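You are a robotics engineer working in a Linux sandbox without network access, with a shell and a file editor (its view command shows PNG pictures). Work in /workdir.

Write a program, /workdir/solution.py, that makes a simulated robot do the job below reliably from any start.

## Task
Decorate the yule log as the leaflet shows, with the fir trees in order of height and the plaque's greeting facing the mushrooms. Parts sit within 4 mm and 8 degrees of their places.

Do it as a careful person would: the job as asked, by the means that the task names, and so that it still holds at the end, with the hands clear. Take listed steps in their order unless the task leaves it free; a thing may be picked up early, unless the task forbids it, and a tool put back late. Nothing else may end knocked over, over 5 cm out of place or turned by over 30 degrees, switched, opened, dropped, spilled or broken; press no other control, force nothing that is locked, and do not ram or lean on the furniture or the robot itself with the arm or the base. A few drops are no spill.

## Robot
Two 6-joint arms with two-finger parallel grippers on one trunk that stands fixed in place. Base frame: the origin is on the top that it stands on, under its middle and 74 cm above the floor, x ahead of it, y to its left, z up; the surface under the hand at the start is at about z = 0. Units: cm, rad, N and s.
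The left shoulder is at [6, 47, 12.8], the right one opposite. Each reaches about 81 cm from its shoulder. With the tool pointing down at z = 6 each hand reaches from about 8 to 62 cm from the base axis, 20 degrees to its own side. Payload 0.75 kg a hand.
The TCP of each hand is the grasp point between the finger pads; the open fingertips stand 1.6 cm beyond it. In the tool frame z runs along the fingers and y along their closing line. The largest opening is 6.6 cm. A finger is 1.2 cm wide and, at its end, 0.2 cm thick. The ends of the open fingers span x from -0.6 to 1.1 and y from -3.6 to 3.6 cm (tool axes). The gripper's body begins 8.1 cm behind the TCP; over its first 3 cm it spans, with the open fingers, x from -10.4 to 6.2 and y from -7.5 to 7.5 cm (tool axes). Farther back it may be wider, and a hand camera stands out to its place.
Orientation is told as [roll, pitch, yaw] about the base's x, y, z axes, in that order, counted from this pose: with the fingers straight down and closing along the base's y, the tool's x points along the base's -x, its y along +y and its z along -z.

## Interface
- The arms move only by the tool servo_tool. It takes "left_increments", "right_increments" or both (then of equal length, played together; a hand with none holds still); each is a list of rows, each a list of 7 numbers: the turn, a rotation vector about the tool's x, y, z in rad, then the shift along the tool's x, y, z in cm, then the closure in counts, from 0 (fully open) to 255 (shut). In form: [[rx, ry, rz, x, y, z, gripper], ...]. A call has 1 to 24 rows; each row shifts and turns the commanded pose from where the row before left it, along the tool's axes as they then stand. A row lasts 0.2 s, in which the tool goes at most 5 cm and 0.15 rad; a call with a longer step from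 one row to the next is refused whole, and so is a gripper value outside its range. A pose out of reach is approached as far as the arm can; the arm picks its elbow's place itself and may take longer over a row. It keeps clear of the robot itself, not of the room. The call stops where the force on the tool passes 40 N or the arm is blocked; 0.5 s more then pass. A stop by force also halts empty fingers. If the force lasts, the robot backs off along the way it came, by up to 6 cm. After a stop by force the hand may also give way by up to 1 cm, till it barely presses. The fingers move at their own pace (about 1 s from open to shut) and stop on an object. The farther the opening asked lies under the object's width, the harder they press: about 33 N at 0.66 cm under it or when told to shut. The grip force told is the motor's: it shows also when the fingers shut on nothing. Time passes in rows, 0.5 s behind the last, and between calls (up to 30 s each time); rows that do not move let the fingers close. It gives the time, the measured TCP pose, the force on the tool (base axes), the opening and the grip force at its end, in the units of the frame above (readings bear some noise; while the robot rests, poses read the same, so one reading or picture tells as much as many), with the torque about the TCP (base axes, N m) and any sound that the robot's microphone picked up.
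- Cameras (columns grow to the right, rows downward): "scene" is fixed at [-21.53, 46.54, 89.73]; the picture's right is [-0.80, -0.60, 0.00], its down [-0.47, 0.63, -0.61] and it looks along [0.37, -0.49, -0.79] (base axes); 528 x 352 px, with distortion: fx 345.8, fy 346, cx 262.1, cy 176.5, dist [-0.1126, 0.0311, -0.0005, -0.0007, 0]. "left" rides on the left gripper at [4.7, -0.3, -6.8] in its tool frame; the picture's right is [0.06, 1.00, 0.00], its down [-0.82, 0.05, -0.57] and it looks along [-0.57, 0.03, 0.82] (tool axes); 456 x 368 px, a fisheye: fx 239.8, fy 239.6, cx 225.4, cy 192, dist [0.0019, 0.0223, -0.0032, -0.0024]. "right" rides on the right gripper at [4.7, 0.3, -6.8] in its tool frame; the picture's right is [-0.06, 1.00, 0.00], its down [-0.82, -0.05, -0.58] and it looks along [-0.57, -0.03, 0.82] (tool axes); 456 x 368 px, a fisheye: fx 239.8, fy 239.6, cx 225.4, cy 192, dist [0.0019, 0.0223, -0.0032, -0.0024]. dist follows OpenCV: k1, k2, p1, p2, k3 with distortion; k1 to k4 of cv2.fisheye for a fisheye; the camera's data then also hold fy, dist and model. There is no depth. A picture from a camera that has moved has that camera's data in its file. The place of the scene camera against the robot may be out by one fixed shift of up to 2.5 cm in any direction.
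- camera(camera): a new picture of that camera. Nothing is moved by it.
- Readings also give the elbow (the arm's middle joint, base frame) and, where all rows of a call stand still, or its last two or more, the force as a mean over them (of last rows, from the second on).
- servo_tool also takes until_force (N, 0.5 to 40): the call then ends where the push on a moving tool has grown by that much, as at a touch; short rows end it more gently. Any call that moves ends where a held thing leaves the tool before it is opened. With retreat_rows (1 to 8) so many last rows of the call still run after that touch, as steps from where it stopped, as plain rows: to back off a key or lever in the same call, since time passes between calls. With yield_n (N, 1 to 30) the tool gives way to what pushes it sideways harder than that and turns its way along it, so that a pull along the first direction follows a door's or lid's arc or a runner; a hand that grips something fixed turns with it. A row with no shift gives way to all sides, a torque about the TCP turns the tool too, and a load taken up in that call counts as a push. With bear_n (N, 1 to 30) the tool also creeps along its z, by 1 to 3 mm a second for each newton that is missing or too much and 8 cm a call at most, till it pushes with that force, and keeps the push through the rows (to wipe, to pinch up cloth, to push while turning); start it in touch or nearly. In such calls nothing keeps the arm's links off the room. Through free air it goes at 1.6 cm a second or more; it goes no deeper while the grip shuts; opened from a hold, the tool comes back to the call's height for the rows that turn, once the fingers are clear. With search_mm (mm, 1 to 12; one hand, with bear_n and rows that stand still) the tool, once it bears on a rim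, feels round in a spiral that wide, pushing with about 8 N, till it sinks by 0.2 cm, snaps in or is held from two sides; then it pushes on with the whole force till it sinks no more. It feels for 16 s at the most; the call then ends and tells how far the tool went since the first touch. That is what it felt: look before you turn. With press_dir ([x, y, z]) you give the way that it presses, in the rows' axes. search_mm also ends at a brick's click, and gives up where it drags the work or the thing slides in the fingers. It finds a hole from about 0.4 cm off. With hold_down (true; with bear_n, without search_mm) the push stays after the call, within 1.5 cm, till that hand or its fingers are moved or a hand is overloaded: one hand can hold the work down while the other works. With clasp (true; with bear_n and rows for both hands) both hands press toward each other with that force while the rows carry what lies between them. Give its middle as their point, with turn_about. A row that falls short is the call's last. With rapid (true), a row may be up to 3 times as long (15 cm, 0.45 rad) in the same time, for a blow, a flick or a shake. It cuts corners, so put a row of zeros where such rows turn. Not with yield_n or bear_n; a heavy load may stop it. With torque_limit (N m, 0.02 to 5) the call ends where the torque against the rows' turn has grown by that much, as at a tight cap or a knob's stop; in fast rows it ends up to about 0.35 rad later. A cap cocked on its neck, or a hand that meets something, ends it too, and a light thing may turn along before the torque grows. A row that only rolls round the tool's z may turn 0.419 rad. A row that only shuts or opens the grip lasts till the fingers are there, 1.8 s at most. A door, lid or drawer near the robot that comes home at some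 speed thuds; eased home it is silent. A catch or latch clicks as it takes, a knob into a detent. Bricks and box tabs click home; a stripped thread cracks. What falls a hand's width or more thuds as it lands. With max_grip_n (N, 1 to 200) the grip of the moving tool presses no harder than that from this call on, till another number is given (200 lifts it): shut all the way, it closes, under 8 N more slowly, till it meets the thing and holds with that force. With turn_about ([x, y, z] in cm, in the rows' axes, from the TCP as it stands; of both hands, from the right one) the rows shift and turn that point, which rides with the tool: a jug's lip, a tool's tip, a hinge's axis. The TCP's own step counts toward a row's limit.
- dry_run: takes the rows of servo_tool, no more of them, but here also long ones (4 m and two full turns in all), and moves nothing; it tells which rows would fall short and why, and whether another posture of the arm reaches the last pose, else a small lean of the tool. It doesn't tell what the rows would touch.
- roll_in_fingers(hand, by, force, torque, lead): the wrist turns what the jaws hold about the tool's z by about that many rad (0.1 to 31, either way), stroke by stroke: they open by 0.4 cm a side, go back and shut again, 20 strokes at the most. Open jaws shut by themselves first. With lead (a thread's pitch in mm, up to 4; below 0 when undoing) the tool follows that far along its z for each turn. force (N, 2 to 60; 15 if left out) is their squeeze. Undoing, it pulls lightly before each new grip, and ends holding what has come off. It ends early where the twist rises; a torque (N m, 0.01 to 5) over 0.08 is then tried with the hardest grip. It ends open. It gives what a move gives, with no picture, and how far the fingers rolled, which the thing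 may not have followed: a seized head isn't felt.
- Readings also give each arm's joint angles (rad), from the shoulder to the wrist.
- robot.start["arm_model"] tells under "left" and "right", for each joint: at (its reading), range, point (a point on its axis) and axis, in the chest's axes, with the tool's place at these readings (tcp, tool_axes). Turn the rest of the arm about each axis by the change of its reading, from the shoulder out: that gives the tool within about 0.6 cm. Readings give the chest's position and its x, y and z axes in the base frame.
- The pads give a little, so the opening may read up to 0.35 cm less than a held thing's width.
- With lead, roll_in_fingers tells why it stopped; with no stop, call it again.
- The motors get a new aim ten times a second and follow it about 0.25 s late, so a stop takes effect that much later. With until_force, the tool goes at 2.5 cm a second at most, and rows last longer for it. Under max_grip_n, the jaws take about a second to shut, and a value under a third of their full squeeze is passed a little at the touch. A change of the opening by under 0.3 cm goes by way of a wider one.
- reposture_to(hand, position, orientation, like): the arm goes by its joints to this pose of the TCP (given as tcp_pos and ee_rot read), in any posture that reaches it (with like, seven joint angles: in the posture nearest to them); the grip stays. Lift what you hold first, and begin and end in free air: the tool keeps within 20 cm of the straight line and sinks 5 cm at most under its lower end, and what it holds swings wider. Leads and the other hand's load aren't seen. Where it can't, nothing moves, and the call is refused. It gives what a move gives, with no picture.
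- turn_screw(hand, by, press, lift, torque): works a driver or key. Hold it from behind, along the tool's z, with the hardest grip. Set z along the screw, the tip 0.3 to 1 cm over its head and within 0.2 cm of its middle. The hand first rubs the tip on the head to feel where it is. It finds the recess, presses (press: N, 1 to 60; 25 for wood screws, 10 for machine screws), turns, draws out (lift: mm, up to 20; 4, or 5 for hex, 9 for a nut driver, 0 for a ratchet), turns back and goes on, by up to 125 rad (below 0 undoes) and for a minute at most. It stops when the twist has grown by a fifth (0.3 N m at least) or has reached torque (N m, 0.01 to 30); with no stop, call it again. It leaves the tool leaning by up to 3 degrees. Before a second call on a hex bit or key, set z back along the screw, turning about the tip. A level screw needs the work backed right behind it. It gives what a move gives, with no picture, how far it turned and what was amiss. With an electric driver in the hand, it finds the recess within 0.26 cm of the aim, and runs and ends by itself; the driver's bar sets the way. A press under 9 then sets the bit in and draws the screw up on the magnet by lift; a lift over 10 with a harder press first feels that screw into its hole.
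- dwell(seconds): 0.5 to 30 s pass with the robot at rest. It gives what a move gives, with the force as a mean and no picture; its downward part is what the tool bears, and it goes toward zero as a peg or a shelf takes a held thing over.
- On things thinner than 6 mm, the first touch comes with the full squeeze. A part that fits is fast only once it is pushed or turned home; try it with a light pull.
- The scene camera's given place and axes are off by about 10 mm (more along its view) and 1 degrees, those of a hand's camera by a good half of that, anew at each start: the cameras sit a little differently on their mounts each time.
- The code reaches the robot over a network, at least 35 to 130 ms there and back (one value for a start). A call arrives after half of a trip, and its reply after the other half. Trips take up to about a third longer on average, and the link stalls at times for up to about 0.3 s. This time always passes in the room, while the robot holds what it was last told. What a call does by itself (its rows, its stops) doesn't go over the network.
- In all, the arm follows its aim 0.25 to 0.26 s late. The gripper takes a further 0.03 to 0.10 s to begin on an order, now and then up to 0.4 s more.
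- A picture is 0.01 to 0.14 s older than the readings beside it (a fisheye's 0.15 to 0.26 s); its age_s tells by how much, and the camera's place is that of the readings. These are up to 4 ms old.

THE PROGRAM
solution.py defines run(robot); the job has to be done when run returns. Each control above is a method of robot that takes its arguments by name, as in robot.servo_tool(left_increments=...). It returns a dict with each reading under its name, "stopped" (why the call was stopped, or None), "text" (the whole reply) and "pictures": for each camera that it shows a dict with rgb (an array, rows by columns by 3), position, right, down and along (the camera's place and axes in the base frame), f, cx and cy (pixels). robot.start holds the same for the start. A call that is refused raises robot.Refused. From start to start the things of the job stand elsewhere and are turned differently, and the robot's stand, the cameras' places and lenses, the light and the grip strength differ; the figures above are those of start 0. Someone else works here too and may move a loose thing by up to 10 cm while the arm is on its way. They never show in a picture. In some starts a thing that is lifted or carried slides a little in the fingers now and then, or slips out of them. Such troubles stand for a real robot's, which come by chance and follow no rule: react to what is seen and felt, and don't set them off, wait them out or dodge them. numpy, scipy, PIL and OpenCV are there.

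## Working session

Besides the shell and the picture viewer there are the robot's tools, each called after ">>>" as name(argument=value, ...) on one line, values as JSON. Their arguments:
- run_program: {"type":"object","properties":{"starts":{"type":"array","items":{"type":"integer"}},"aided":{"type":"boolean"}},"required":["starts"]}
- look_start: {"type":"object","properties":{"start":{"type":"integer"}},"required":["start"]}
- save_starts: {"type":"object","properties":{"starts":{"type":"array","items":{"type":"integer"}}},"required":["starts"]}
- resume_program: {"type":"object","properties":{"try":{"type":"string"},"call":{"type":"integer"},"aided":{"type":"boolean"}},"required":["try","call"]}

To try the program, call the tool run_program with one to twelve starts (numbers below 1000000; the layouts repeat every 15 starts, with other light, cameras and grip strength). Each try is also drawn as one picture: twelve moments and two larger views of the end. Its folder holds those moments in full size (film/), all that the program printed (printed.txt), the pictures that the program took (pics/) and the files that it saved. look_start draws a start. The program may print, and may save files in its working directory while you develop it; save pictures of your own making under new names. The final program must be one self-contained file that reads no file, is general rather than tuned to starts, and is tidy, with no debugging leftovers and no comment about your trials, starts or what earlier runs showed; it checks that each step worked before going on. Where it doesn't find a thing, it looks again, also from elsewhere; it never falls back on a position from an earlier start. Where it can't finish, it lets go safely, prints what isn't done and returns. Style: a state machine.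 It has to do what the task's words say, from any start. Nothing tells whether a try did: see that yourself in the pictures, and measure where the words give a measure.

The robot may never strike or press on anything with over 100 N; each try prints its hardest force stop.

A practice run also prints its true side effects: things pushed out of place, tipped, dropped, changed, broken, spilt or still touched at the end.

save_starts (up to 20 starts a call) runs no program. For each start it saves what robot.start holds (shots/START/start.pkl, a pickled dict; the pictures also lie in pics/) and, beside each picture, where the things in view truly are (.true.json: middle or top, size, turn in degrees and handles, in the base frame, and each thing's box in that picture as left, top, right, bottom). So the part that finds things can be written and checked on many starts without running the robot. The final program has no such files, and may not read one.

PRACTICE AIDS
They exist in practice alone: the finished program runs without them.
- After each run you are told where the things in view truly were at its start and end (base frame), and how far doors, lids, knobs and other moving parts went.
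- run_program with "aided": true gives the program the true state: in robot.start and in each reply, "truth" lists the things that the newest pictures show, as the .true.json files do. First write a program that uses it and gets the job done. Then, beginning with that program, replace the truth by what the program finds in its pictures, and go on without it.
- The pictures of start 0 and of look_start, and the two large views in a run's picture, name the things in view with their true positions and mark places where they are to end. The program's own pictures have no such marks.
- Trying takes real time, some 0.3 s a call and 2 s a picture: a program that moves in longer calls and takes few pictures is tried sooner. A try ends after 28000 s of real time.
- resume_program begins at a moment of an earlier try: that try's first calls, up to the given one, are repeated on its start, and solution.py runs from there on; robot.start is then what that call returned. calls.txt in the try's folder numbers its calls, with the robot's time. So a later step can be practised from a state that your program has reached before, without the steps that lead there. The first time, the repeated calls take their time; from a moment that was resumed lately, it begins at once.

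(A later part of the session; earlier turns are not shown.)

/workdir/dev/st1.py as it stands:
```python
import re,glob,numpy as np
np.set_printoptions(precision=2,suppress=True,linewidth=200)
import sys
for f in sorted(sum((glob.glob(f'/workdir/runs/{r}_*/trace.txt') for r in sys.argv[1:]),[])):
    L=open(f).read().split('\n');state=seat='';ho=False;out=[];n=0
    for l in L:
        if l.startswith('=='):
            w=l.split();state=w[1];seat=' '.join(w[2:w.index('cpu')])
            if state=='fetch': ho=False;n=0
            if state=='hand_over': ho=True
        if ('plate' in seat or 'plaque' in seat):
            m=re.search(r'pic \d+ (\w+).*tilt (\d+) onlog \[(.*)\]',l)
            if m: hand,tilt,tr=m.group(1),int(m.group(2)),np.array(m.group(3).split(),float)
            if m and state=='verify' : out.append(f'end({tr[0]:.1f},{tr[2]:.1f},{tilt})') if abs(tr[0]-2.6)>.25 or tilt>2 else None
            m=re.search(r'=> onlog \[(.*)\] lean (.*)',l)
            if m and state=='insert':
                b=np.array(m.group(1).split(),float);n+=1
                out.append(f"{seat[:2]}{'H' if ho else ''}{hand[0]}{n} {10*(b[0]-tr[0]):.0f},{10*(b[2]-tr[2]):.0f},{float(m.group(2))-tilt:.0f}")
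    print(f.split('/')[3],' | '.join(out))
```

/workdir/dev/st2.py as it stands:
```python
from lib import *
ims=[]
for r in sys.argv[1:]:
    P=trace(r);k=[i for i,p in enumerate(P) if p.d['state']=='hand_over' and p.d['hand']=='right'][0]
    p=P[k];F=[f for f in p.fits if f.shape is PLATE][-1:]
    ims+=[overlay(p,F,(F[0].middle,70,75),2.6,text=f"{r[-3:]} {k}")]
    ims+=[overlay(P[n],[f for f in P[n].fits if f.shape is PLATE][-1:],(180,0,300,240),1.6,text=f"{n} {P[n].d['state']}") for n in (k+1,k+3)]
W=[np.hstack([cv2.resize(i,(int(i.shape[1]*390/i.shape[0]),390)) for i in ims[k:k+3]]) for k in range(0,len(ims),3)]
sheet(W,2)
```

>>> run_program(starts=[75,76,77,78,79,80,81,82,84,85,87,88], aided=true)

```text
start 75: the program ran to its end; ended at 1076 s after 527 calls; force stops 0; side effects: none; picture: runs/049_start75/film.png
truly, at the start (base frame, cm): chocolate end plate middle [20.1, 35.7, 4.6], turned -55.0 degrees; chocolate end plate middle [23.2, 31.1, 4.6], turned -55.0 degrees; greeting plaque middle [26.3, 26.6, 2.7], turned 35.0 degrees; tall fir tree middle [26.6, -35.3, 4.8], turned 81.0 degrees; medium fir tree middle [25.6, -41.9, 4.3], turned 81.0 degrees; small fir tree middle [27.6, -28.8, 3.9], turned 81.0 degrees; mushroom stem middle [0.4, 20.5, 1.7], turned 91.0 degrees; mushroom cap middle [3.6, -23.5, 0.9], turned 105.0 degrees; mushroom stem middle [11.6, 25.3, 1.7], turned 114.0 degrees; mushroom cap middle [16.9, -22.5, 0.9], turned 101.0 degrees; mushroom stem middle [2.6, 16.5, 1.7], turned 102.0 degrees; mushroom cap middle [2.9, -34.5, 0.9], turned 72.0 degrees; yule log leaflet middle [34.6, -2.1, 14.5], turned -90.0 degrees; yule log middle [16.5, -2.2, 3.8], turned -90.0 degrees; tree block middle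 [26.6, -35.3, 1.5], turned -99.0 degrees; chocolate rack middle [23.2, 31.1, 0.9], turned -55.0 degrees
truly, at the end (base frame, cm): chocolate end plate middle [19.1, -15.1, 4.8], turned -90.0 degrees; chocolate end plate middle [19.1, 10.6, 4.8], turned -90.0 degrees; greeting plaque middle [19.1, -9.5, 8.5], turned -90.0 degrees; tall fir tree middle [19.1, 7.1, 9.4], turned -101.0 degrees; medium fir tree middle [19.1, 2.0, 8.9], turned 67.0 degrees; small fir tree middle [19.1, -2.5, 8.5], turned 61.0 degrees; mushroom stem middle [11.2, 0.3, 2.5], turned 171.0 degrees; mushroom cap middle [11.2, 0.4, 4.3], turned 16.0 degrees; mushroom cap middle [11.5, 6.2, 4.3], turned -20.0 degrees; mushroom stem middle [11.6, -10.7, 2.5], turned -7.0 degrees; mushroom cap middle [11.5, -10.7, 4.3], turned -160.0 degrees; tree block middle [26.5, -35.3, 1.5], turned -98.0 degrees; chocolate rack middle [23.2, 31.1, 0.9], turned -55.0 degrees; yule log leaflet middle [34.6, -2.1, 14.5], turned -90.0 degrees; yule log middle [16.5, -2.2, 3.8], turned -90.0 degrees
The yule log is decorated.

start 76: the program ran to its end; ended at 1110 s after 526 calls; force stops 0; side effects: none; picture: runs/049_start76/film.png
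truly, at the start (base frame, cm): chocolate end plate middle [27.2, 35.0, 4.6], turned -76.0 degrees; chocolate end plate middle [28.5, 29.6, 4.6], turned -76.0 degrees; greeting plaque middle [29.8, 24.3, 2.7], turned 14.0 degrees; tall fir tree middle [27.9, -36.1, 4.8], turned 114.0 degrees; medium fir tree middle [30.6, -42.1, 4.3], turned 114.0 degrees; small fir tree middle [25.3, -30.1, 3.9], turned 114.0 degrees; mushroom stem middle [18.8, 32.4, 1.7], turned 119.0 degrees; mushroom cap middle [22.5, -22.4, 0.9], turned 91.0 degrees; mushroom stem middle [0.8, 27.3, 1.7], turned 123.0 degrees; mushroom cap middle [10.8, -23.7, 0.9], turned 91.0 degrees; mushroom stem middle [16.9, 19.1, 1.7], turned 90.0 degrees; mushroom cap middle [11.2, -32.2, 0.9], turned 111.0 degrees; yule log leaflet middle [35.2, -2.6, 14.5], turned -90.0 degrees; chocolate rack middle [28.5, 29.6, 0.9], turned -76.0 degrees; yule log middle [16.5, -2.2, 3.8], turned -90.0 degrees; tree block middle [27.9, -36.1, 1.5], turned -66.0 degrees
truly, at the end (base frame, cm): chocolate end plate middle [19.1, 10.5, 4.8], turned -90.0 degrees; chocolate end plate middle [19.0, -15.1, 4.8], turned 90.0 degrees; greeting plaque middle [19.1, -9.6, 8.5], turned -90.0 degrees; tall fir tree middle [19.1, 7.0, 9.4], turned -101.0 degrees; medium fir tree middle [19.1, 1.9, 8.9], turned 120.0 degrees; small fir tree middle [19.2, -2.6, 8.5], turned 90.0 degrees; mushroom stem middle [11.6, 6.2, 2.5], turned 30.0 degrees; mushroom cap middle [11.6, 6.2, 4.3], turned -58.0 degrees; mushroom stem middle [11.6, -10.7, 2.5], turned -76.0 degrees; mushroom cap middle [11.2, 0.3, 4.3], turned 11.0 degrees; mushroom stem middle [11.3, 0.2, 2.5], turned -180.0 degrees; mushroom cap middle [11.6, -10.8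, 4.3], turned -84.0 degrees; tree block middle [28.1, -36.0, 1.5], turned -66.0 degrees; chocolate rack middle [28.5, 29.7, 0.9], turned -76.0 degrees; yule log leaflet middle [35.2, -2.6, 14.5], turned -90.0 degrees; yule log middle [16.5, -2.3, 3.8], turned -90.0 degrees
The yule log is decorated.

start 77: the program ran to its end; ended at 1011 s after 484 calls; force stops 0; side effects: none; picture: runs/049_start77/film.png
truly, at the start (base frame, cm): chocolate end plate middle [17.2, 30.7, 4.6], turned -84.0 degrees; chocolate end plate middle [17.8, 25.2, 4.6], turned -84.0 degrees; greeting plaque middle [18.5, 19.7, 2.7], turned 6.0 degrees; tall fir tree middle [25.6, -36.2, 4.8], turned 69.0 degrees; medium fir tree middle [23.3, -42.3, 4.3], turned 69.0 degrees; small fir tree middle [27.9, -30.0, 3.9], turned 69.0 degrees; mushroom stem middle [1.1, 22.3, 1.7], turned 116.0 degrees; mushroom cap middle [11.6, -22.5, 0.9], turned 89.0 degrees; mushroom stem middle [4.9, 28.8, 1.7], turned 110.0 degrees; mushroom cap middle [10.1, -31.1, 0.9], turned 109.0 degrees; mushroom stem middle [1.7, 11.7, 1.7], turned 85.0 degrees; mushroom cap middle [4.2, -31.7, 0.9], turned 69.0 degrees; yule log leaflet middle [36.8, 0.6, 14.5], turned -91.0 degrees; yule log middle [16.5, -2.2, 3.8], turned -90.0 degrees; tree block middle [25.6, -36.2, 1.5], turned -111.0 degrees; chocolate rack middle [17.8, 25.2, 0.9], turned -84.0 degrees
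truly, at the end (base frame, cm): chocolate end plate middle [19.2, -15.1, 4.8], turned -90.0 degrees; chocolate end plate middle [19.1, 10.6, 4.8], turned -90.0 degrees; greeting plaque middle [19.1, -9.5, 8.5], turned -90.0 degrees; tall fir tree middle [19.1, 7.1, 9.4], turned -154.0 degrees; medium fir tree middle [19.1, 1.9, 8.9], turned -60.0 degrees; small fir tree middle [19.2, -2.6, 8.5], turned -129.0 degrees; mushroom stem middle [11.6, -10.7, 2.5], turned -104.0 degrees; mushroom cap middle [11.3, 0.1, 4.3], turned 159.0 degrees; mushroom stem middle [11.5, 6.3, 2.5], turned -33.0 degrees; mushroom cap middle [11.5, 6.3, 4.3], turned -111.0 degrees; mushroom stem middle [11.3, 0.2, 2.5], turned -54.0 degrees; mushroom cap middle [11.6, -10.8, 4.3], turned 180.0 degrees; tree block middle [25.9, -36.2, 1.5], turned -110.0 degrees; chocolate rack middle [17.8, 25.4, 0.9], turned -83.0 degrees; yule log middle [16.5, -2.3, 3.8], turned -90.0 degrees; yule log leaflet middle [36.8, 0.6, 14.5], turned -91.0 degrees
The yule log is decorated.

start 78: the program ran to its end; ended at 1238 s after 584 calls; force stops 0; side effects: none; picture: runs/049_start78/film.png
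truly, at the start (base frame, cm): chocolate end plate middle [26.2, 36.7, 4.6], turned -69.0 degrees; chocolate end plate middle [28.2, 31.5, 4.6], turned -69.0 degrees; greeting plaque middle [30.2, 26.4, 2.7], turned 21.0 degrees; tall fir tree middle [20.0, -30.9, 4.8], turned 76.0 degrees; medium fir tree middle [18.3, -37.2, 4.3], turned 76.0 degrees; small fir tree middle [21.6, -24.5, 3.9], turned 76.0 degrees; mushroom stem middle [1.2, 30.7, 1.7], turned 54.0 degrees; mushroom cap middle [7.6, -19.1, 0.9], turned 126.0 degrees; mushroom stem middle [13.8, 24.5, 1.7], turned 68.0 degrees; mushroom cap middle [7.4, -26.2, 0.9], turned 77.0 degrees; mushroom stem middle [4.2, 19.5, 1.7], turned 120.0 degrees; mushroom cap middle [-0.1, -30.8, 0.9], turned 75.0 degrees; chocolate rack middle [28.2, 31.5, 0.9], turned -69.0 degrees; yule log leaflet middle [35.9, -3.6, 14.5], turned -93.0 degrees; tree block middle [20.0, -30.9, 1.5], turned -104.0 degrees; yule log middle [16.5, 2.8, 3.8], turned -90.0 degrees
truly, at the end (base frame, cm): chocolate end plate middle [19.0, 15.3, 4.8], turned -90.0 degrees; chocolate end plate middle [19.0, -10.3, 4.8], turned 90.0 degrees; greeting plaque middle [19.1, -4.8, 8.5], turned -90.0 degrees; tall fir tree middle [19.1, 11.8, 9.4], turned -111.0 degrees; medium fir tree middle [19.1, 6.7, 8.9], turned -1.0 degrees; small fir tree middle [19.1, 2.3, 8.5], turned -113.0 degrees; mushroom stem middle [11.5, 11.1, 2.5], turned -137.0 degrees; mushroom cap middle [11.2, 5.1, 4.3], turned -24.0 degrees; mushroom stem middle [11.5, -5.9, 2.5], turned -171.0 degrees; mushroom cap middle [11.5, -5.9, 4.3], turned 77.0 degrees; mushroom stem middle [11.2, 5.0, 2.5], turned 151.0 degrees; mushroom cap middle [11.4, 11.1, 4.3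], turned -136.0 degrees; tree block middle [20.0, -30.9, 1.5], turned -104.0 degrees; chocolate rack middle [28.2, 31.6, 0.9], turned -69.0 degrees; yule log leaflet middle [35.9, -3.6, 14.5], turned -93.0 degrees; yule log middle [16.5, 2.5, 3.8], turned -90.0 degrees
fetch left stem the stem is not where it was
The yule log is decorated.

start 79: the program ran to its end; ended at 1247 s after 567 calls; force stops 0; side effects: none; picture: runs/049_start79/film.png
truly, at the start (base frame, cm): chocolate end plate middle [18.2, 32.7, 4.6], turned -82.0 degrees; chocolate end plate middle [19.0, 27.3, 4.6], turned -82.0 degrees; greeting plaque middle [19.8, 21.8, 2.7], turned 8.0 degrees; tall fir tree middle [22.5, -34.3, 4.8], turned 80.0 degrees; medium fir tree middle [21.4, -40.8, 4.3], turned 80.0 degrees; small fir tree middle [23.6, -27.8, 3.9], turned 80.0 degrees; mushroom stem middle [9.9, 31.8, 1.7], turned 64.0 degrees; mushroom cap middle [13.7, -23.9, 0.9], turned 108.0 degrees; mushroom stem middle [3.5, 27.3, 1.7], turned 90.0 degrees; mushroom cap middle [4.3, -31.9, 0.9], turned 52.0 degrees; mushroom stem middle [2.2, 8.0, 1.7], turned 103.0 degrees; mushroom cap middle [11.0, -30.2, 0.9], turned 93.0 degrees; yule log leaflet middle [36.2, 1.4, 14.5], turned -92.0 degrees; yule log middle [16.5, -2.2, 3.8], turned -90.0 degrees; tree block middle [22.5, -34.3, 1.5], turned -100.0 degrees; chocolate rack middle [19.0, 27.3, 0.9], turned -82.0 degrees
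truly, at the end (base frame, cm): chocolate end plate middle [19.1, 10.5, 4.8], turned 90.0 degrees; chocolate end plate middle [19.1, -15.2, 4.8], turned 90.0 degrees; greeting plaque middle [19.1, -9.6, 8.5], turned -90.0 degrees; tall fir tree middle [19.2, 6.9, 9.4], turned -100.0 degrees; medium fir tree middle [19.2, 1.8, 8.9], turned 50.0 degrees; small fir tree middle [19.2, -2.6, 8.5], turned 40.0 degrees; mushroom stem middle [11.6, -10.8, 2.5], turned -28.0 degrees; mushroom cap middle [11.3, 0.2, 4.3], turned 17.0 degrees; mushroom stem middle [11.3, 0.1, 2.5], turned -61.0 degrees; mushroom cap middle [11.6, 6.3, 4.3], turned -101.0 degrees; mushroom cap middle [11.6, -10.7, 4.3], turned -118.0 degrees; tree block middle [22.6, -34.3, 1.5], turned -100.0 degrees; chocolate rack middle [19.0, 27.3, 0.9], turned -82.0 degrees; yule log middle [16.5, -2.3, 3.8], turned -90.0 degrees; yule log leaflet middle [36.2, 1.4, 14.5], turned -92.0 degrees
fetch right end plate l; the commanded pose is now the measured one
fetch right cap the cap is not where it was
The yule log is decorated.

start 80: the program ran to its end; ended at 1045 s after 500 calls; force stops 0; side effects: none; picture: runs/049_start80/film.png
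truly, at the start (base frame, cm): chocolate end plate middle [16.5, 32.6, 4.6], turned -79.0 degrees; chocolate end plate middle [17.6, 27.2, 4.6], turned -79.0 degrees; greeting plaque middle [18.6, 21.8, 2.7], turned 11.0 degrees; tall fir tree middle [25.0, -34.8, 4.8], turned 68.0 degrees; medium fir tree middle [22.5, -40.9, 4.3], turned 68.0 degrees; small fir tree middle [27.5, -28.7, 3.9], turned 68.0 degrees; mushroom stem middle [2.0, 29.9, 1.7], turned 93.0 degrees; mushroom cap middle [14.7, -22.5, 0.9], turned 128.0 degrees; mushroom stem middle [2.8, 25.3, 1.7], turned 99.0 degrees; mushroom cap middle [7.0, -32.2, 0.9], turned 87.0 degrees; mushroom stem middle [4.0, 17.6, 1.7], turned 94.0 degrees; mushroom cap middle [14.1, -35.0, 0.9], turned 99.0 degrees; yule log leaflet middle [34.6, -1.6, 14.5], turned -89.0 degrees; yule log middle [16.5, -2.2, 3.8], turned -90.0 degrees; tree block middle [25.0, -34.8, 1.5], turned -112.0 degrees; chocolate rack middle [17.6, 27.2, 0.9], turned -79.0 degrees
truly, at the end (base frame, cm): chocolate end plate middle [19.0, -15.2, 4.8], turned -90.0 degrees; chocolate end plate middle [19.0, 10.5, 4.8], turned -90.0 degrees; greeting plaque middle [19.1, -9.6, 8.5], turned -90.0 degrees; tall fir tree middle [19.1, 6.9, 9.4], turned -100.0 degrees; medium fir tree middle [19.1, 1.9, 8.9], turned -80.0 degrees; small fir tree middle [19.1, -2.6, 8.5], turned -170.0 degrees; mushroom cap middle [11.3, 0.3, 4.3], turned 29.0 degrees; mushroom stem middle [11.2, 0.2, 2.5], turned 141.0 degrees; mushroom cap middle [11.5, -10.7, 4.3], turned -123.0 degrees; mushroom stem middle [11.5, -10.8, 2.5], turned -16.0 degrees; mushroom cap middle [11.5, 6.1, 4.3], turned -131.0 degrees; tree block middle [25.0, -35.1, 1.5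], turned -112.0 degrees; chocolate rack middle [17.6, 27.1, 0.9], turned -79.0 degrees; yule log middle [16.5, -2.3, 3.8], turned -90.0 degrees; yule log leaflet middle [34.6, -1.6, 14.5], turned -89.0 degrees
The yule log is decorated.

start 81: the program ran to its end; ended at 996 s after 476 calls; force stops 0; side effects: none; picture: runs/049_start81/film.png
truly, at the start (base frame, cm): chocolate end plate middle [29.2, 37.7, 4.6], turned -59.0 degrees; chocolate end plate middle [32.0, 33.0, 4.6], turned -59.0 degrees; greeting plaque middle [34.8, 28.2, 2.7], turned 31.0 degrees; tall fir tree middle [20.0, -31.4, 4.8], turned 83.0 degrees; medium fir tree middle [19.2, -38.0, 4.3], turned 83.0 degrees; small fir tree middle [20.8, -24.9, 3.9], turned 83.0 degrees; mushroom stem middle [17.8, 29.9, 1.7], turned 65.0 degrees; mushroom cap middle [3.6, -13.4, 0.9], turned 72.0 degrees; mushroom stem middle [0.9, 32.1, 1.7], turned 96.0 degrees; mushroom cap middle [5.9, -23.8, 0.9], turned 127.0 degrees; mushroom stem middle [1.9, 20.0, 1.7], turned 119.0 degrees; mushroom cap middle [-0.3, -31.3, 0.9], turned 122.0 degrees; yule log leaflet middle [32.9, 0.5, 14.5], turned -90.0 degrees; chocolate rack middle [32.0, 33.0, 0.9], turned -59.0 degrees; tree block middle [20.0, -31.4, 1.5], turned -97.0 degrees; yule log middle [16.5, 2.8, 3.8], turned -90.0 degrees
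truly, at the end (base frame, cm): chocolate end plate middle [19.1, 15.6, 4.8], turned -90.0 degrees; chocolate end plate middle [19.1, -10.1, 4.8], turned 90.0 degrees; greeting plaque middle [19.1, -4.5, 8.5], turned -90.0 degrees; tall fir tree middle [19.1, 12.1, 9.4], turned -120.0 degrees; medium fir tree middle [19.1, 7.0, 8.9], turned 0.0 degrees; small fir tree middle [19.1, 2.5, 8.5], turned 79.0 degrees; mushroom stem middle [11.5, -5.8, 2.5], turned 116.0 degrees; mushroom cap middle [11.6, -5.8, 4.3], turned 133.0 degrees; mushroom stem middle [11.5, 11.3, 2.5], turned -3.0 degrees; mushroom cap middle [11.2, 5.4, 4.3], turned 27.0 degrees; mushroom stem middle [11.2, 5.3, 2.5], turned -120.0 degrees; mushroom cap middle [11.6, 11.4, 4.3], turned -87.0 degrees; tree block middle [19.9, -31.2, 1.5], turned -97.0 degrees; chocolate rack middle [31.9, 33.2, 0.9], turned -59.0 degrees; yule log middle [16.5, 2.7, 3.8], turned -90.0 degrees; yule log leaflet middle [32.9, 0.5, 14.5], turned -90.0 degrees
The yule log is decorated.

start 82: the program ran to its end; ended at 1161 s after 553 calls; force stops 0; side effects: none; picture: runs/049_start82/film.png
truly, at the start (base frame, cm): chocolate end plate middle [17.6, 37.2, 4.6], turned -93.0 degrees; chocolate end plate middle [17.4, 31.7, 4.6], turned -93.0 degrees; greeting plaque middle [17.1, 26.2, 2.7], turned -3.0 degrees; tall fir tree middle [20.2, -31.2, 4.8], turned 104.0 degrees; medium fir tree middle [21.8, -37.6, 4.3], turned 104.0 degrees; small fir tree middle [18.6, -24.8, 3.9], turned 104.0 degrees; mushroom stem middle [-0.5, 20.9, 1.7], turned 126.0 degrees; mushroom cap middle [4.1, -17.2, 0.9], turned 68.0 degrees; mushroom stem middle [9.0, 27.8, 1.7], turned 121.0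 degrees; mushroom cap middle [10.9, -32.7, 0.9], turned 52.0 degrees; mushroom stem middle [9.1, 21.5, 1.7], turned 118.0 degrees; mushroom cap middle [2.5, -34.3, 0.9], turned 88.0 degrees; yule log leaflet middle [36.2, -8.0, 14.5], turned -88.0 degrees; yule log middle [16.5, -2.2, 3.8], turned -90.0 degrees; tree block middle [20.2, -31.2, 1.5], turned -76.0 degrees; chocolate rack middle [17.4, 31.7, 0.9], turned -93.0 degrees
truly, at the end (base frame, cm): chocolate end plate middle [19.1, 10.6, 4.8], turned 90.0 degrees; chocolate end plate middle [19.1, -15.1, 4.8], turned -90.0 degrees; greeting plaque middle [19.1, -9.5, 8.5], turned -90.0 degrees; tall fir tree middle [19.1, 7.0, 9.4], turned -101.0 degrees; medium fir tree middle [19.1, 1.9, 8.9], turned 79.0 degrees; small fir tree middle [19.1, -2.5, 8.5], turned 109.0 degrees; mushroom stem middle [11.2, 0.2, 2.5], turned 177.0 degrees; mushroom cap middle [11.2, 0.3, 4.3], turned -22.0 degrees; mushroom stem middle [11.5, -10.7, 2.5], turned -22.0 degrees; mushroom cap middle [11.5, -10.6, 4.3], turned 143.0 degrees; mushroom cap middle [11.5, 6.2, 4.3], turned 148.0 degrees; tree block middle [19.9, -31.3, 1.5], turned -76.0 degrees; chocolate rack middle [17.4, 31.7, 0.9], turned -93.0 degrees; yule log leaflet middle [36.2, -8.0, 14.5], turned -88.0 degrees; yule log middle [16.5, -2.3, 3.8], turned -90.0 degrees
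fetch middle stem the stem is not where it was
The yule log is decorated.

start 84: the program ran to its end; ended at 1104 s after 547 calls; force stops 0; side effects: none; picture: runs/049_start84/film.png
truly, at the start (base frame, cm): chocolate end plate middle [28.7, 30.8, 4.6], turned -69.0 degrees; chocolate end plate middle [30.6, 25.6, 4.6], turned -69.0 degrees; greeting plaque middle [32.6, 20.5, 2.7], turned 21.0 degrees; tall fir tree middle [21.7, -31.7, 4.8], turned 92.0 degrees; medium fir tree middle [21.9, -38.2, 4.3], turned 92.0 degrees; small fir tree middle [21.5, -25.1, 3.9], turned 92.0 degrees; mushroom stem middle [0.3, 32.1, 1.7], turned 94.0 degrees; mushroom cap middle [2.0, -19.2, 0.9], turned 87.0 degrees; mushroom stem middle [15.7, 23.4, 1.7], turned 85.0 degrees; mushroom cap middle [10.3, -33.0, 0.9], turned 121.0 degrees; mushroom stem middle [3.0, 19.6, 1.7], turned 96.0 degrees; mushroom cap middle [0.4, -29.8, 0.9], turned 112.0 degrees; yule log leaflet middle [34.3, -9.8, 14.5], turned -87.0 degrees; chocolate rack middle [30.6, 25.6, 0.9], turned -69.0 degrees; yule log middle [16.5, -2.2, 3.8], turned -90.0 degrees; tree block middle [21.7, -31.7, 1.5], turned -88.0 degrees
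truly, at the end (base frame, cm): chocolate end plate middle [19.1, 10.5, 4.8], turned -90.0 degrees; chocolate end plate middle [19.1, -15.1, 4.8], turned 90.0 degrees; greeting plaque middle [19.1, -9.5, 8.5], turned -90.0 degrees; tall fir tree middle [19.1, 7.0, 9.4], turned -101.0 degrees; medium fir tree middle [19.2, 2.0, 8.9], turned -81.0 degrees; small fir tree middle [19.2, -2.6, 8.5], turned -161.0 degrees; mushroom stem middle [11.5, -10.8, 2.5], turned 35.0 degrees; mushroom cap middle [11.6, 6.2, 4.3], turned -84.0 degrees; mushroom stem middle [11.2, 0.2, 2.5], turned 85.0 degrees; mushroom cap middle [11.6, -10.8, 4.3], turned -119.0 degrees; mushroom stem middle [11.6, 6.2, 2.5], turned 126.0 degrees; mushroom cap middle [11.3, 0.3, 4.3], turned -19.0 degrees; tree block middle [21.7, -31.9, 1.5], turned -88.0 degrees; chocolate rack middle [30.8, 25.3, 0.9], turned -68.0 degrees; yule log leaflet middle [34.3, -9.8, 14.5], turned -87.0 degrees; yule log middle [16.5, -2.3, 3.8], turned -90.0 degrees
The yule log is decorated.

start 85: the program ran to its end; ended at 1234 s after 554 calls; force stops 0; side effects: none; picture: runs/049_start85/film.png
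truly, at the start (base frame, cm): chocolate end plate middle [16.1, 32.0, 4.6], turned -90.0 degrees; chocolate end plate middle [16.1, 26.5, 4.6], turned -90.0 degrees; greeting plaque middle [16.2, 21.0, 2.7], turned 0.0 degrees; tall fir tree middle [19.9, -32.5, 4.8], turned 90.0 degrees; medium fir tree middle [19.8, -39.1, 4.3], turned 90.0 degrees; small fir tree middle [19.9, -25.9, 3.9], turned 90.0 degrees; mushroom stem middle [5.8, 31.3, 1.7], turned 111.0 degrees; mushroom cap middle [2.1, -17.8, 0.9], turned 110.0 degrees; mushroom stem middle [1.1, 18.9, 1.7], turned 78.0 degrees; mushroom cap middle [2.4, -30.3, 0.9], turned 60.0 degrees; mushroom stem middle [2.0, 8.3, 1.7], turned 123.0 degrees; mushroom cap middle [11.1, -34.8, 0.9], turned 94.0 degrees; yule log leaflet middle [35.4, 1.6, 14.5], turned -90.0 degrees; yule log middle [16.5, -2.2, 3.8], turned -90.0 degrees; tree block middle [19.9, -32.5, 1.5], turned -90.0 degrees; chocolate rack middle [16.1, 26.5, 0.9], turned -90.0 degrees
truly, at the end (base frame, cm): chocolate end plate middle [19.0, -15.1, 4.8], turned -90.0 degrees; chocolate end plate middle [19.0, 10.6, 4.8], turned -90.0 degrees; greeting plaque middle [19.1, -9.5, 8.5], turned -90.0 degrees; tall fir tree middle [19.1, 7.1, 9.4], turned -101.0 degrees; medium fir tree middle [19.1, 2.0, 8.9], turned -46.0 degrees; small fir tree middle [19.1, -2.5, 8.5], turned 40.0 degrees; mushroom stem middle [11.6, -10.7, 2.5], turned -18.0 degrees; mushroom cap middle [11.2, 0.2, 4.3], turned 40.0 degrees; mushroom stem middle [11.2, 0.2, 2.5], turned 149.0 degrees; mushroom cap middle [11.6, -10.7, 4.3], turned -160.0 degrees; mushroom stem middle [11.5, 6.3, 2.5], turned -118.0 degrees; mushroom cap middle [11.4, 6.3, 4.3],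 turned -177.0 degrees; tree block middle [19.7, -32.6, 1.5], turned -91.0 degrees; chocolate rack middle [16.1, 26.6, 0.9], turned -89.0 degrees; yule log middle [16.5, -2.2, 3.8], turned -90.0 degrees; yule log leaflet middle [35.4, 1.6, 14.5], turned -90.0 degrees
fetch right stem the left arm was stopped: out of reach
carry right stem the left arm was stopped: out of reach
The yule log is decorated.

start 87: the program ran to its end; ended at 1032 s after 505 calls; force stops 0; side effects: none; picture: runs/049_start87/film.png
truly, at the start (base frame, cm): chocolate end plate middle [20.5, 30.8, 4.6], turned -111.0 degrees; chocolate end plate middle [18.6, 25.6, 4.6], turned -111.0 degrees; greeting plaque middle [16.7, 20.5, 2.7], turned -21.0 degrees; tall fir tree middle [22.9, -35.9, 4.8], turned 83.0 degrees; medium fir tree middle [22.1, -42.5, 4.3], turned 83.0 degrees; small fir tree middle [23.7, -29.4, 3.9], turned 83.0 degrees; mushroom stem middle [0.9, 32.6, 1.7], turned 66.0 degrees; mushroom cap middle [4.2, -19.8, 0.9], turned 72.0 degrees; mushroom stem middle [1.0, 19.4, 1.7], turned 99.0 degrees; mushroom cap middle [3.1, -33.2, 0.9], turned 76.0 degrees; mushroom stem middle [-0.4, 13.7, 1.7], turned 115.0 degrees; mushroom cap middle [11.6, -35.9, 0.9], turned 96.0 degrees; yule log leaflet middle [35.6, 3.3, 14.5], turned -86.0 degrees; yule log middle [16.5, -2.2, 3.8], turned -90.0 degrees; tree block middle [22.9, -35.9, 1.5], turned -97.0 degrees; chocolate rack middle [18.6, 25.6, 0.9], turned -111.0 degrees
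truly, at the end (base frame, cm): chocolate end plate middle [19.1, 10.6, 4.8], turned -90.0 degrees; chocolate end plate middle [19.2, -15.1, 4.8], turned 90.0 degrees; greeting plaque middle [19.1, -9.5, 8.5], turned -90.0 degrees; tall fir tree middle [19.1, 7.1, 9.4], turned -100.0 degrees; medium fir tree middle [19.1, 2.0, 8.9], turned -61.0 degrees; small fir tree middle [19.1, -2.5, 8.5], turned -100.0 degrees; mushroom stem middle [11.5, -10.7, 2.5], turned -53.0 degrees; mushroom cap middle [11.3, 0.3, 4.3], turned -7.0 degrees; mushroom stem middle [11.2, 0.3, 2.5], turned 150.0 degrees; mushroom cap middle [11.4, 6.3, 4.3], turned 136.0 degrees; mushroom cap middle [11.5, -10.6, 4.3], turned -155.0 degrees; tree block middle [22.6, -36.0, 1.5], turned -96.0 degrees; chocolate rack middle [18.6, 25.8, 0.9], turned -110.0 degrees; yule log leaflet middle [35.6, 3.3, 14.5], turned -86.0 degrees; yule log middle [16.5, -2.2, 3.8], turned -90.0 degrees
The yule log is decorated.

start 88: the program ran to its end; ended at 1074 s after 532 calls; force stops 0; side effects: none; picture: runs/049_start88/film.png
truly, at the start (base frame, cm): chocolate end plate middle [18.6, 29.8, 4.6], turned -81.0 degrees; chocolate end plate middle [19.4, 24.4, 4.6], turned -81.0 degrees; greeting plaque middle [20.3, 18.9, 2.7], turned 9.0 degrees; tall fir tree middle [21.8, -34.1, 4.8], turned 71.0 degrees; medium fir tree middle [19.7, -40.4, 4.3], turned 71.0 degrees; small fir tree middle [23.9, -27.9, 3.9], turned 71.0 degrees; mushroom stem middle [9.1, 33.0, 1.7], turned 90.0 degrees; mushroom cap middle [1.7, -21.0, 0.9], turned 109.0 degrees; mushroom stem middle [-0.6, 26.1, 1.7], turned 105.0 degrees; mushroom cap middle [9.2, -22.7, 0.9], turned 108.0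 degrees; mushroom stem middle [-1.4, 10.5, 1.7], turned 77.0 degrees; mushroom cap middle [8.4, -28.9, 0.9], turned 83.0 degrees; yule log leaflet middle [34.8, 5.6, 14.5], turned -87.0 degrees; chocolate rack middle [19.4, 24.4, 0.9], turned -81.0 degrees; yule log middle [16.5, -2.2, 3.8], turned -90.0 degrees; tree block middle [21.8, -34.1, 1.5], turned -109.0 degrees
truly, at the end (base frame, cm): chocolate end plate middle [19.0, -15.1, 4.8], turned 90.0 degrees; chocolate end plate middle [19.1, 10.5, 4.8], turned -90.0 degrees; greeting plaque middle [19.1, -9.6, 8.5], turned -90.0 degrees; tall fir tree middle [19.1, 7.0, 9.4], turned 19.0 degrees; medium fir tree middle [19.1, 1.9, 8.9], turned -60.0 degrees; small fir tree middle [19.1, -2.6, 8.5], turned -141.0 degrees; mushroom cap middle [11.3, 0.4, 4.3], turned 88.0 degrees; mushroom stem middle [11.2, 0.3, 2.5], turned 4.0 degrees; mushroom cap middle [11.5, 6.3, 4.3], turned 98.0 degrees; mushroom stem middle [11.5, -10.8, 2.5], turned 107.0 degrees; mushroom cap middle [11.5, -10.7, 4.3], turned 122.0 degrees; tree block middle [21.6, -34.5, 1.5], turned -109.0 degrees; chocolate rack middle [19.4, 24.4, 0.9], turned -81.0 degrees; yule log leaflet middle [34.8, 5.6, 14.5], turned -87.0 degrees; yule log middle [16.5, -2.3, 3.8], turned -90.0 degrees
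fetch middle stem the stem is not where it was
The yule log is decorated.
```

```bash
cd /workdir; cd dev; python st1.py 049 | cut -c1-200; grep "TROUBLE\|!!" ../runs/049_*/trace.txt | cut -c9-420
```

```text
049_start75 riHr1 2,-1,1 | lel1 1,-1,-0 | pll1 1,4,2 | pll2 -0,1,-0
049_start76 riHr1 1,-0,-0 | lel1 -0,-1,0 | pll1 0,0,-0
049_start77 riHr1 1,-0,-0 | lel1 0,-0,-0 | pll1 -0,-1,1
049_start78 riHr1 2,-3,4 | riHr2 2,-0,-0 | lel1 1,-1,0 | pll1 0,1,1
049_start79 riHr1 2,-0,-1 | lel1 0,-1,0 | pll1 -1,1,0 | pll2 0,1,-1
049_start80 riHr1 1,-0,-0 | lel1 1,-0,0 | pll1 1,0,-0
049_start81 riHr1 1,-1,-0 | lel1 0,-0,0 | pll1 -0,1,0
049_start82 riHr1 1,-1,0 | lel1 -0,1,1 | pll1 0,1,-0
049_start84 riHr1 3,-4,4 | riHr2 1,-0,-0 | lel1 1,-1,-0 | pll1 -141,0,0 | pll1 -0,0,0
049_start85 riHr1 1,0,-0 | lel1 1,-1,-0 | pll1 0,1,0
049_start87 riHr1 1,-0,-0 | lel1 0,-0,0 | pll1 -0,1,-0
049_start88 riHr1 4,-4,-2 | lel1 0,-0,0 | pll1 -0,-0,1
049_start78/trace.txt:## TROUBLE fetch left stem the stem is not where it was
049_start79/trace.txt:  !! ['stopped in row 9 (left hand): the held thing left the tool; the commanded pose is now the measured one']
049_start79/trace.txt:## TROUBLE fetch right end plate the left arm was stopped: stopped in row 9 (left hand): the held thing left the tool; the commanded pose is now the measured one
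049_start79/trace.txt:## TROUBLE fetch right cap the cap is not where it was
049_start82/trace.txt:## TROUBLE fetch middle stem the stem is not where it was
049_start85/trace.txt:  !! ["left hand out of reach, approached as far as the arm can: row 7 (row 7: the arm would meet the robot's body; short by 0.4 cm and 0.017 rad)"]
049_start85/trace.txt:## TROUBLE fetch right stem the left arm was stopped: out of reach
049_start85/trace.txt:  !! ["left hand out of reach, approached as far as the arm can: row 4 (row 4: the arm would meet the robot's body; short by 0.5 cm and 0.035 rad)"]
049_start85/trace.txt:## TROUBLE carry right stem the left arm was stopped: out of reach
049_start88/trace.txt:## TROUBLE fetch middle stem the stem is not where it was
```

```bash
cd /workdir; grep -n -B28 -A14 "TROUBLE fetch right end" runs/049_start79/trace.txt | cut -c1-220
```

```text
1-== survey  cpu 0 t 0
2-== choose  cpu 19 t 80.9
3-== fetch right end plate cpu 20 t 80.9
4-  move right 7 by [ 6.59 -6.04  1.49] miss mm [-2.03 -0.43  0.47] deg 0.7
5-  move left 6 by [  3.54  -0.25 -10.73] miss mm [0.6  1.85 1.13] deg 0.6
6-  pic 18 left tcp [16.02 27.14 13.33] gap 2.79 believed [19.57 27.44  4.6 ] truth plate [19.0, 27.3, 4.6] yaw -82.0 tilt 0
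7-    fit plate 79/80 mm [ 2.6   1.05 -0.13] deg [ 0.01 -0.13  0.06]
8-    fit plate 79/80 mm [ 2.6   1.05 -0.13] deg [ 0.01 -0.13  0.06]
9-    fit plate 79/80 mm [ 2.62  1.05 -0.14] deg [ 0.01 -0.13  0.06]
10-    fit plate 79/80 mm [ 2.62  1.05 -0.14] deg [ 0.01 -0.13  0.06]
11-    fit plate 81/81 mm [ 0.5   0.17 -0.14] deg [ 0.12 -0.14  0.03]
12-  move left 2 by [ 0.16 -0.08 -3.17] miss mm [-0.21 -0.1  -1.25] deg 0.7
13-  move left 1 by [0.02 0.01 0.12] miss mm [ 0.34  0.57 -0.4 ] deg 0.3
14-  pic 19 left tcp [16.25 27.15 10.14] gap 2.79 believed [19.81 27.58  4.59] truth plate [19.0, 27.3, 4.6] yaw -82.0 tilt 0
15-    fit plate 99/103 mm [3.02 0.1  0.16] deg [ 0.13  0.15 -0.08]
16-    fit plate 102/103 mm [3.05 0.06 0.16] deg [ 0.13  0.14 -0.14]
17-    fit plate 99/103 mm [3.   0.09 0.17] deg [ 0.13  0.14 -0.08]
18-    fit plate 102/103 mm [3.08 0.05 0.15] deg [ 0.12  0.14 -0.14]
19-    fit plate 98/103 mm [-0.06  0.1  -0.02] deg [0.09 0.05 0.02]
20-  move left 1 by [ 0.23 -0.03 -1.46] miss mm [0.23 0.09 0.28] deg 0.1
21-  pic 20 left tcp [16.52 27.14  8.72] gap 0.5 believed [20.12 27.67  4.62] truth plate [19.0, 27.3, 4.6] yaw -82.0 tilt 1
22-    fit plate 76/83 mm [-0.58 -0.05 -0.67] deg [ 0.21  0.04 -0.32]
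23-    fit plate 79/82 mm [-0.57 -0.07 -0.57] deg [ 0.24  0.33 -0.28]
24-    fit plate 76/83 mm [-0.56 -0.05 -0.74] deg [ 0.21 -0.01 -0.32]
25-    fit plate 79/83 mm [-0.52 -0.08 -0.63] deg [ 0.26  0.42 -0.24]
26-  !! ['stopped in row 9 (left hand): the held thing left the tool; the commanded pose is now the measured one']
27-  move left 4 by [0.   0.   2.44] miss mm [ 0.17  0.27 -0.17] deg 0.2
28:## TROUBLE fetch right end plate the left arm was stopped: stopped in row 9 (left hand): the held thing left the tool; the commanded pose is now the measured one
29-== recover right end plate cpu 20 t 116.5
30-  move left 1 by [0. 0. 0.] miss mm [ 0.02 -0.   -0.  ] deg 0.1
31-  move left 6 by [0.  0.  4.5] miss mm [-1.1   0.61 -3.24] deg 0.7
32-  move left 11 by [ 1.57  6.76 10.69] miss mm [ 0.76  0.44 -0.3 ] deg 0.3
33-  move right 1 by [0. 0. 0.] miss mm [0.2  0.29 0.29] deg 0.3
34-== choose right end plate cpu 21 t 131.4
35-== search left end plate cpu 21 t 131.4
36-  move left 10 by [ 0.01 -8.07 -7.02] miss mm [ 0.66 -2.13 -1.63] deg 0.5
37-  pic 21 left tcp [18.14 25.77 18.84] gap 6.61
38-  move left 20 by [4.49 1.   0.1 ] miss mm [ 0.15  0.56 -0.47] deg 0.3
39-  pic 22 left tcp [22.66 26.78 18.92] gap 6.61
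40-  move left 10 by [-2.99  3.52  0.02] miss mm [-0.24 -1.39  0.24] deg 0.3
41-  pic 23 left tcp [19.68 30.15 18.98] gap 6.61
42-    fit rack 84/110 mm [-1.24  2.15 -1.16] deg [ 0.   -0.06  0.18]
```

```bash
cd /workdir/dev; for s in 78 84 88; do echo "--- $s"; awk '/== hand_over right end/{f=1} f&&/== choose/{exit} f' ../runs/049_start$s/trace.txt | grep -v "move " | awk '/fit/{l=$0;next} {if(l)print l; l=""; print}' | cut -c1-190 | head -24; done; python st2.py 049_start78 049_start84 049_start88 049_start76
```

```text
--- 78
== hand_over right end plate cpu 21 t 134.7
  pic 22 left tcp [11.1   0.73 19.14] gap 0.46 believed [ 9.54 -2.06 14.81] truth plate [9.9, -2.1, 14.8] yaw 151.0 tilt 1
    fit plate 84/85 mm [-2.68 -0.05 -0.03] deg [ 0.37 -0.03 -0.43]
  pic 23 right tcp [ 6.74 -7.47 22.76] gap 2.79 believed [28.52 31.95  4.68] truth rack [28.2, 31.5, 0.9] yaw -69.0 tilt 0
    fit plate 102/105 mm [-4.03  1.39 -3.79] deg [0.02 0.55 0.06]
  pic 24 right tcp [ 7.66 -5.72 20.06] gap 2.79 believed [28.52 31.95  4.68] truth rack [28.2, 31.5, 0.9] yaw -69.0 tilt 0
    fit plate 114/120 mm [-0.22  0.02  0.79] deg [ 0.02  0.32 -0.16]
  pic 25 right tcp [ 8.1  -4.88 18.99] gap 0.48 believed [ 9.74 -2.03 14.75] truth plate [9.9, -2.2, 14.9] yaw 151.0 tilt 1
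    fit plate 101/106 mm [-1.81  0.04 -1.18] deg [-0.14  0.67 -0.27]
== carry right end plate cpu 22 t 169.8
  pic 26 right tcp [ 14.87 -11.05  11.94] gap 0.48 believed [ 18.55 -11.12   8.02] truth plate [18.4, -11.2, 7.8] yaw 89.0 tilt 1 onlog [  1.9 -14.    7.8]
    fit log 184/204 mm [ 1.34 -0.37  0.66] deg [ 0.01  0.04 -0.3 ]
    => onlog [  2.19 -14.     7.48] lean 4.9
== insert right end plate cpu 22 t 177.0
  pic 27 right tcp [15.09 -9.93 11.41] gap 0.48 believed [18.82 -9.98  7.12] truth plate [18.8, -10.1, 7.4] yaw 90.0 tilt 3 onlog [  2.3 -12.9   7.4]
    fit log 197/207 mm [-0.21  0.24  0.53] deg [-0.03  0.16 -0.01]
    => onlog [  2.53 -12.89   7.07] lean 6.7
== show right end plate cpu 23 t 204.2
  pic 28 left tcp [14.02 13.4  25.09] gap 6.6 believed [28.52 31.95  4.68] truth rack [28.2, 31.5, 0.9] yaw -69.0 tilt 0 onlog [11.7 28.7  0.9]
    fit plate 87/113 mm [-0.01  0.27  0.02] deg [ 0.14 -0.06  0.03]
== carry right end plate cpu 24 t 219.7
  pic 29 right tcp [ 14.88 -10.94  11.72] gap 0.48 believed [ 18.74 -11.01   8.02] truth plate [18.8, -11.1, 8.0] yaw 89.0 tilt 6 onlog [  2.3 -13.9   8. ]
    fit log 154/181 mm [ 0.23 -0.18  0.72] deg [ 0.02  0.01 -0.15]
    => onlog [  2.42 -13.86   7.89] lean 5.8
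--- 84
== hand_over right end plate cpu 21 t 132.7
  pic 22 left tcp [11.48 -4.64 20.11] gap 0.5 believed [10.02 -7.25 14.97] truth plate [9.7, -7.2, 14.7] yaw 150.0 tilt 1
    fit plate 89/91 mm [ 0.04 -0.12  0.59] deg [-0.4   0.37  0.53]
  pic 23 right tcp [  6.88 -12.54  22.69] gap 2.79 believed [31.51 26.2   4.61] truth rack [30.6, 25.6, 0.9] yaw -69.0 tilt 0
    fit plate 98/102 mm [-2.87 -1.74 -2.32] deg [ 0.14  0.28 -0.46]
  pic 24 right tcp [  7.85 -10.56  20.08] gap 2.79 believed [31.51 26.2   4.61] truth rack [30.6, 25.6, 0.9] yaw -69.0 tilt 0
    fit plate 111/114 mm [-0.61  0.39  0.54] deg [ 0.1  -0.11 -0.07]
  pic 25 right tcp [ 8.35 -9.9  18.97] gap 0.5 believed [10.15 -7.06 14.68] truth plate [9.8, -7.2, 14.8] yaw 151.0 tilt 1
    fit plate 96/101 mm [-2.01 -0.16 -0.95] deg [-0.07  0.57 -0.22]
== carry right end plate cpu 22 t 165.4
  pic 26 right tcp [ 15.36 -16.14  11.59] gap 0.5 believed [ 19.22 -16.24   7.81] truth plate [18.7, -16.3, 7.4] yaw 90.0 tilt 0 onlog [  2.2 -14.1   7.4]
    fit log 167/189 mm [-1.23  0.1   0.93] deg [-0.29  0.   -0.66]
    => onlog [  2.46 -14.14   7.01] lean 4.5
== insert right end plate cpu 23 t 172.6
  pic 27 right tcp [ 15.28 -14.87  11.48] gap 0.5 believed [ 19.14 -14.98   7.12] truth plate [18.7, -15.1, 7.4] yaw 90.0 tilt 2 onlog [  2.2 -12.9   7.4]
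    fit log 191/193 mm [-0.05  0.19  0.88] deg [-0.3   0.18 -0.04]
    => onlog [  2.46 -12.89   7.03] lean 6.5
== show right end plate cpu 23 t 195.4
  pic 28 left tcp [14.07 13.48 25.03] gap 6.61 believed [31.51 26.2   4.61] truth rack [30.6, 25.6, 0.9] yaw -69.0 tilt 0 onlog [14.1 27.8  0.9]
    fit plate 81/111 mm [ 0.02  0.21 -0.02] deg [ 0.05 -0.05  0.49]
== carry right end plate cpu 24 t 210.3
  pic 29 right tcp [ 15.03 -15.9   11.84] gap 0.5 believed [ 19.15 -16.01   7.85] truth plate [18.8, -16.1, 7.9] yaw 90.0 tilt 6 onlog [  2.3 -13.9   7.9]
    fit log 125/144 mm [ 0.26 -0.03  0.91] deg [-0.29  0.05 -0.05]
    => onlog [  2.42 -13.88   7.89] lean 5.5
--- 88
== hand_over right end plate cpu 21 t 125.9
  pic 22 left tcp [11.59 -4.38 19.41] gap 0.49 believed [ 9.92 -7.34 15.38] truth plate [10.0, -7.3, 15.1] yaw 151.0 tilt 1
    fit plate 85/92 mm [-0.09  0.03  0.2 ] deg [ 0.3  -0.06  0.44]
  pic 23 right tcp [  6.88 -12.22  23.05] gap 2.8 believed [19.44 29.86  4.63] truth plate [19.4, 24.4, 4.6] yaw -81.0 tilt 0
    fit plate 58/101 mm [-2.15 -3.43 -0.33] deg [ 0.23 -0.08  0.42]
  pic 24 right tcp [  7.4  -10.39  20.88] gap 2.8 believed [19.44 29.86  4.63] truth plate [19.4, 24.4, 4.6] yaw -81.0 tilt 0
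    fit plate 65/105 mm [-6.85  0.33 -1.34] deg [0.39 0.13 0.78]
  pic 25 right tcp [ 8.49 -9.28 19.53] gap 0.52 believed [10.24 -6.48 15.17] truth plate [9.6, -7.3, 15.3] yaw 150.0 tilt 1
    fit plate 102/109 mm [ 5.27 -0.07 -2.73] deg [0.16 0.2  0.68]
== carry right end plate cpu 22 t 167.4
  pic 26 right tcp [ 15.78 -16.21  12.05] gap 0.52 believed [ 19.05 -16.29   7.98] truth plate [18.6, -16.1, 8.2] yaw 90.0 tilt 8 onlog [  2.1 -13.9   8.2]
    fit log 137/157 mm [ 0.58 -1.24  1.48] deg [-0.27 -0.05 -0.36]
    => onlog [  2.51 -13.84   7.83] lean 6.7
== insert right end plate cpu 23 t 174.7
  pic 27 right tcp [ 15.74 -15.2   11.37] gap 0.52 believed [ 19.01 -15.32   7.3 ] truth plate [18.6, -15.1, 7.5] yaw 90.0 tilt 9 onlog [  2.1 -12.9   7.5]
    fit log 153/160 mm [-0.19  0.16  1.58] deg [-0.27  0.02 -0.14]
    => onlog [  2.46 -12.9    7.14] lean 6.8
== release right end plate cpu 23 t 205.9
== verify right end plate cpu 23 t 211.3
  pic 28 right tcp [ 17.36 -18.75  14.22] gap 6.61 believed [ 19.12 -15.35   4.8 ] truth plate [19.0, -15.1, 4.8] yaw 90.0 tilt 0 onlog [  2.5 -12.9   4.8]
  pic 29 right tcp [ 17.4  -11.75  14.4 ] gap 6.61 believed [ 19.12 -15.35   4.8 ] truth plate [19.0, -15.1, 4.8] yaw 90.0 tilt 0 onlog [  2.5 -12.9   4.8]
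```

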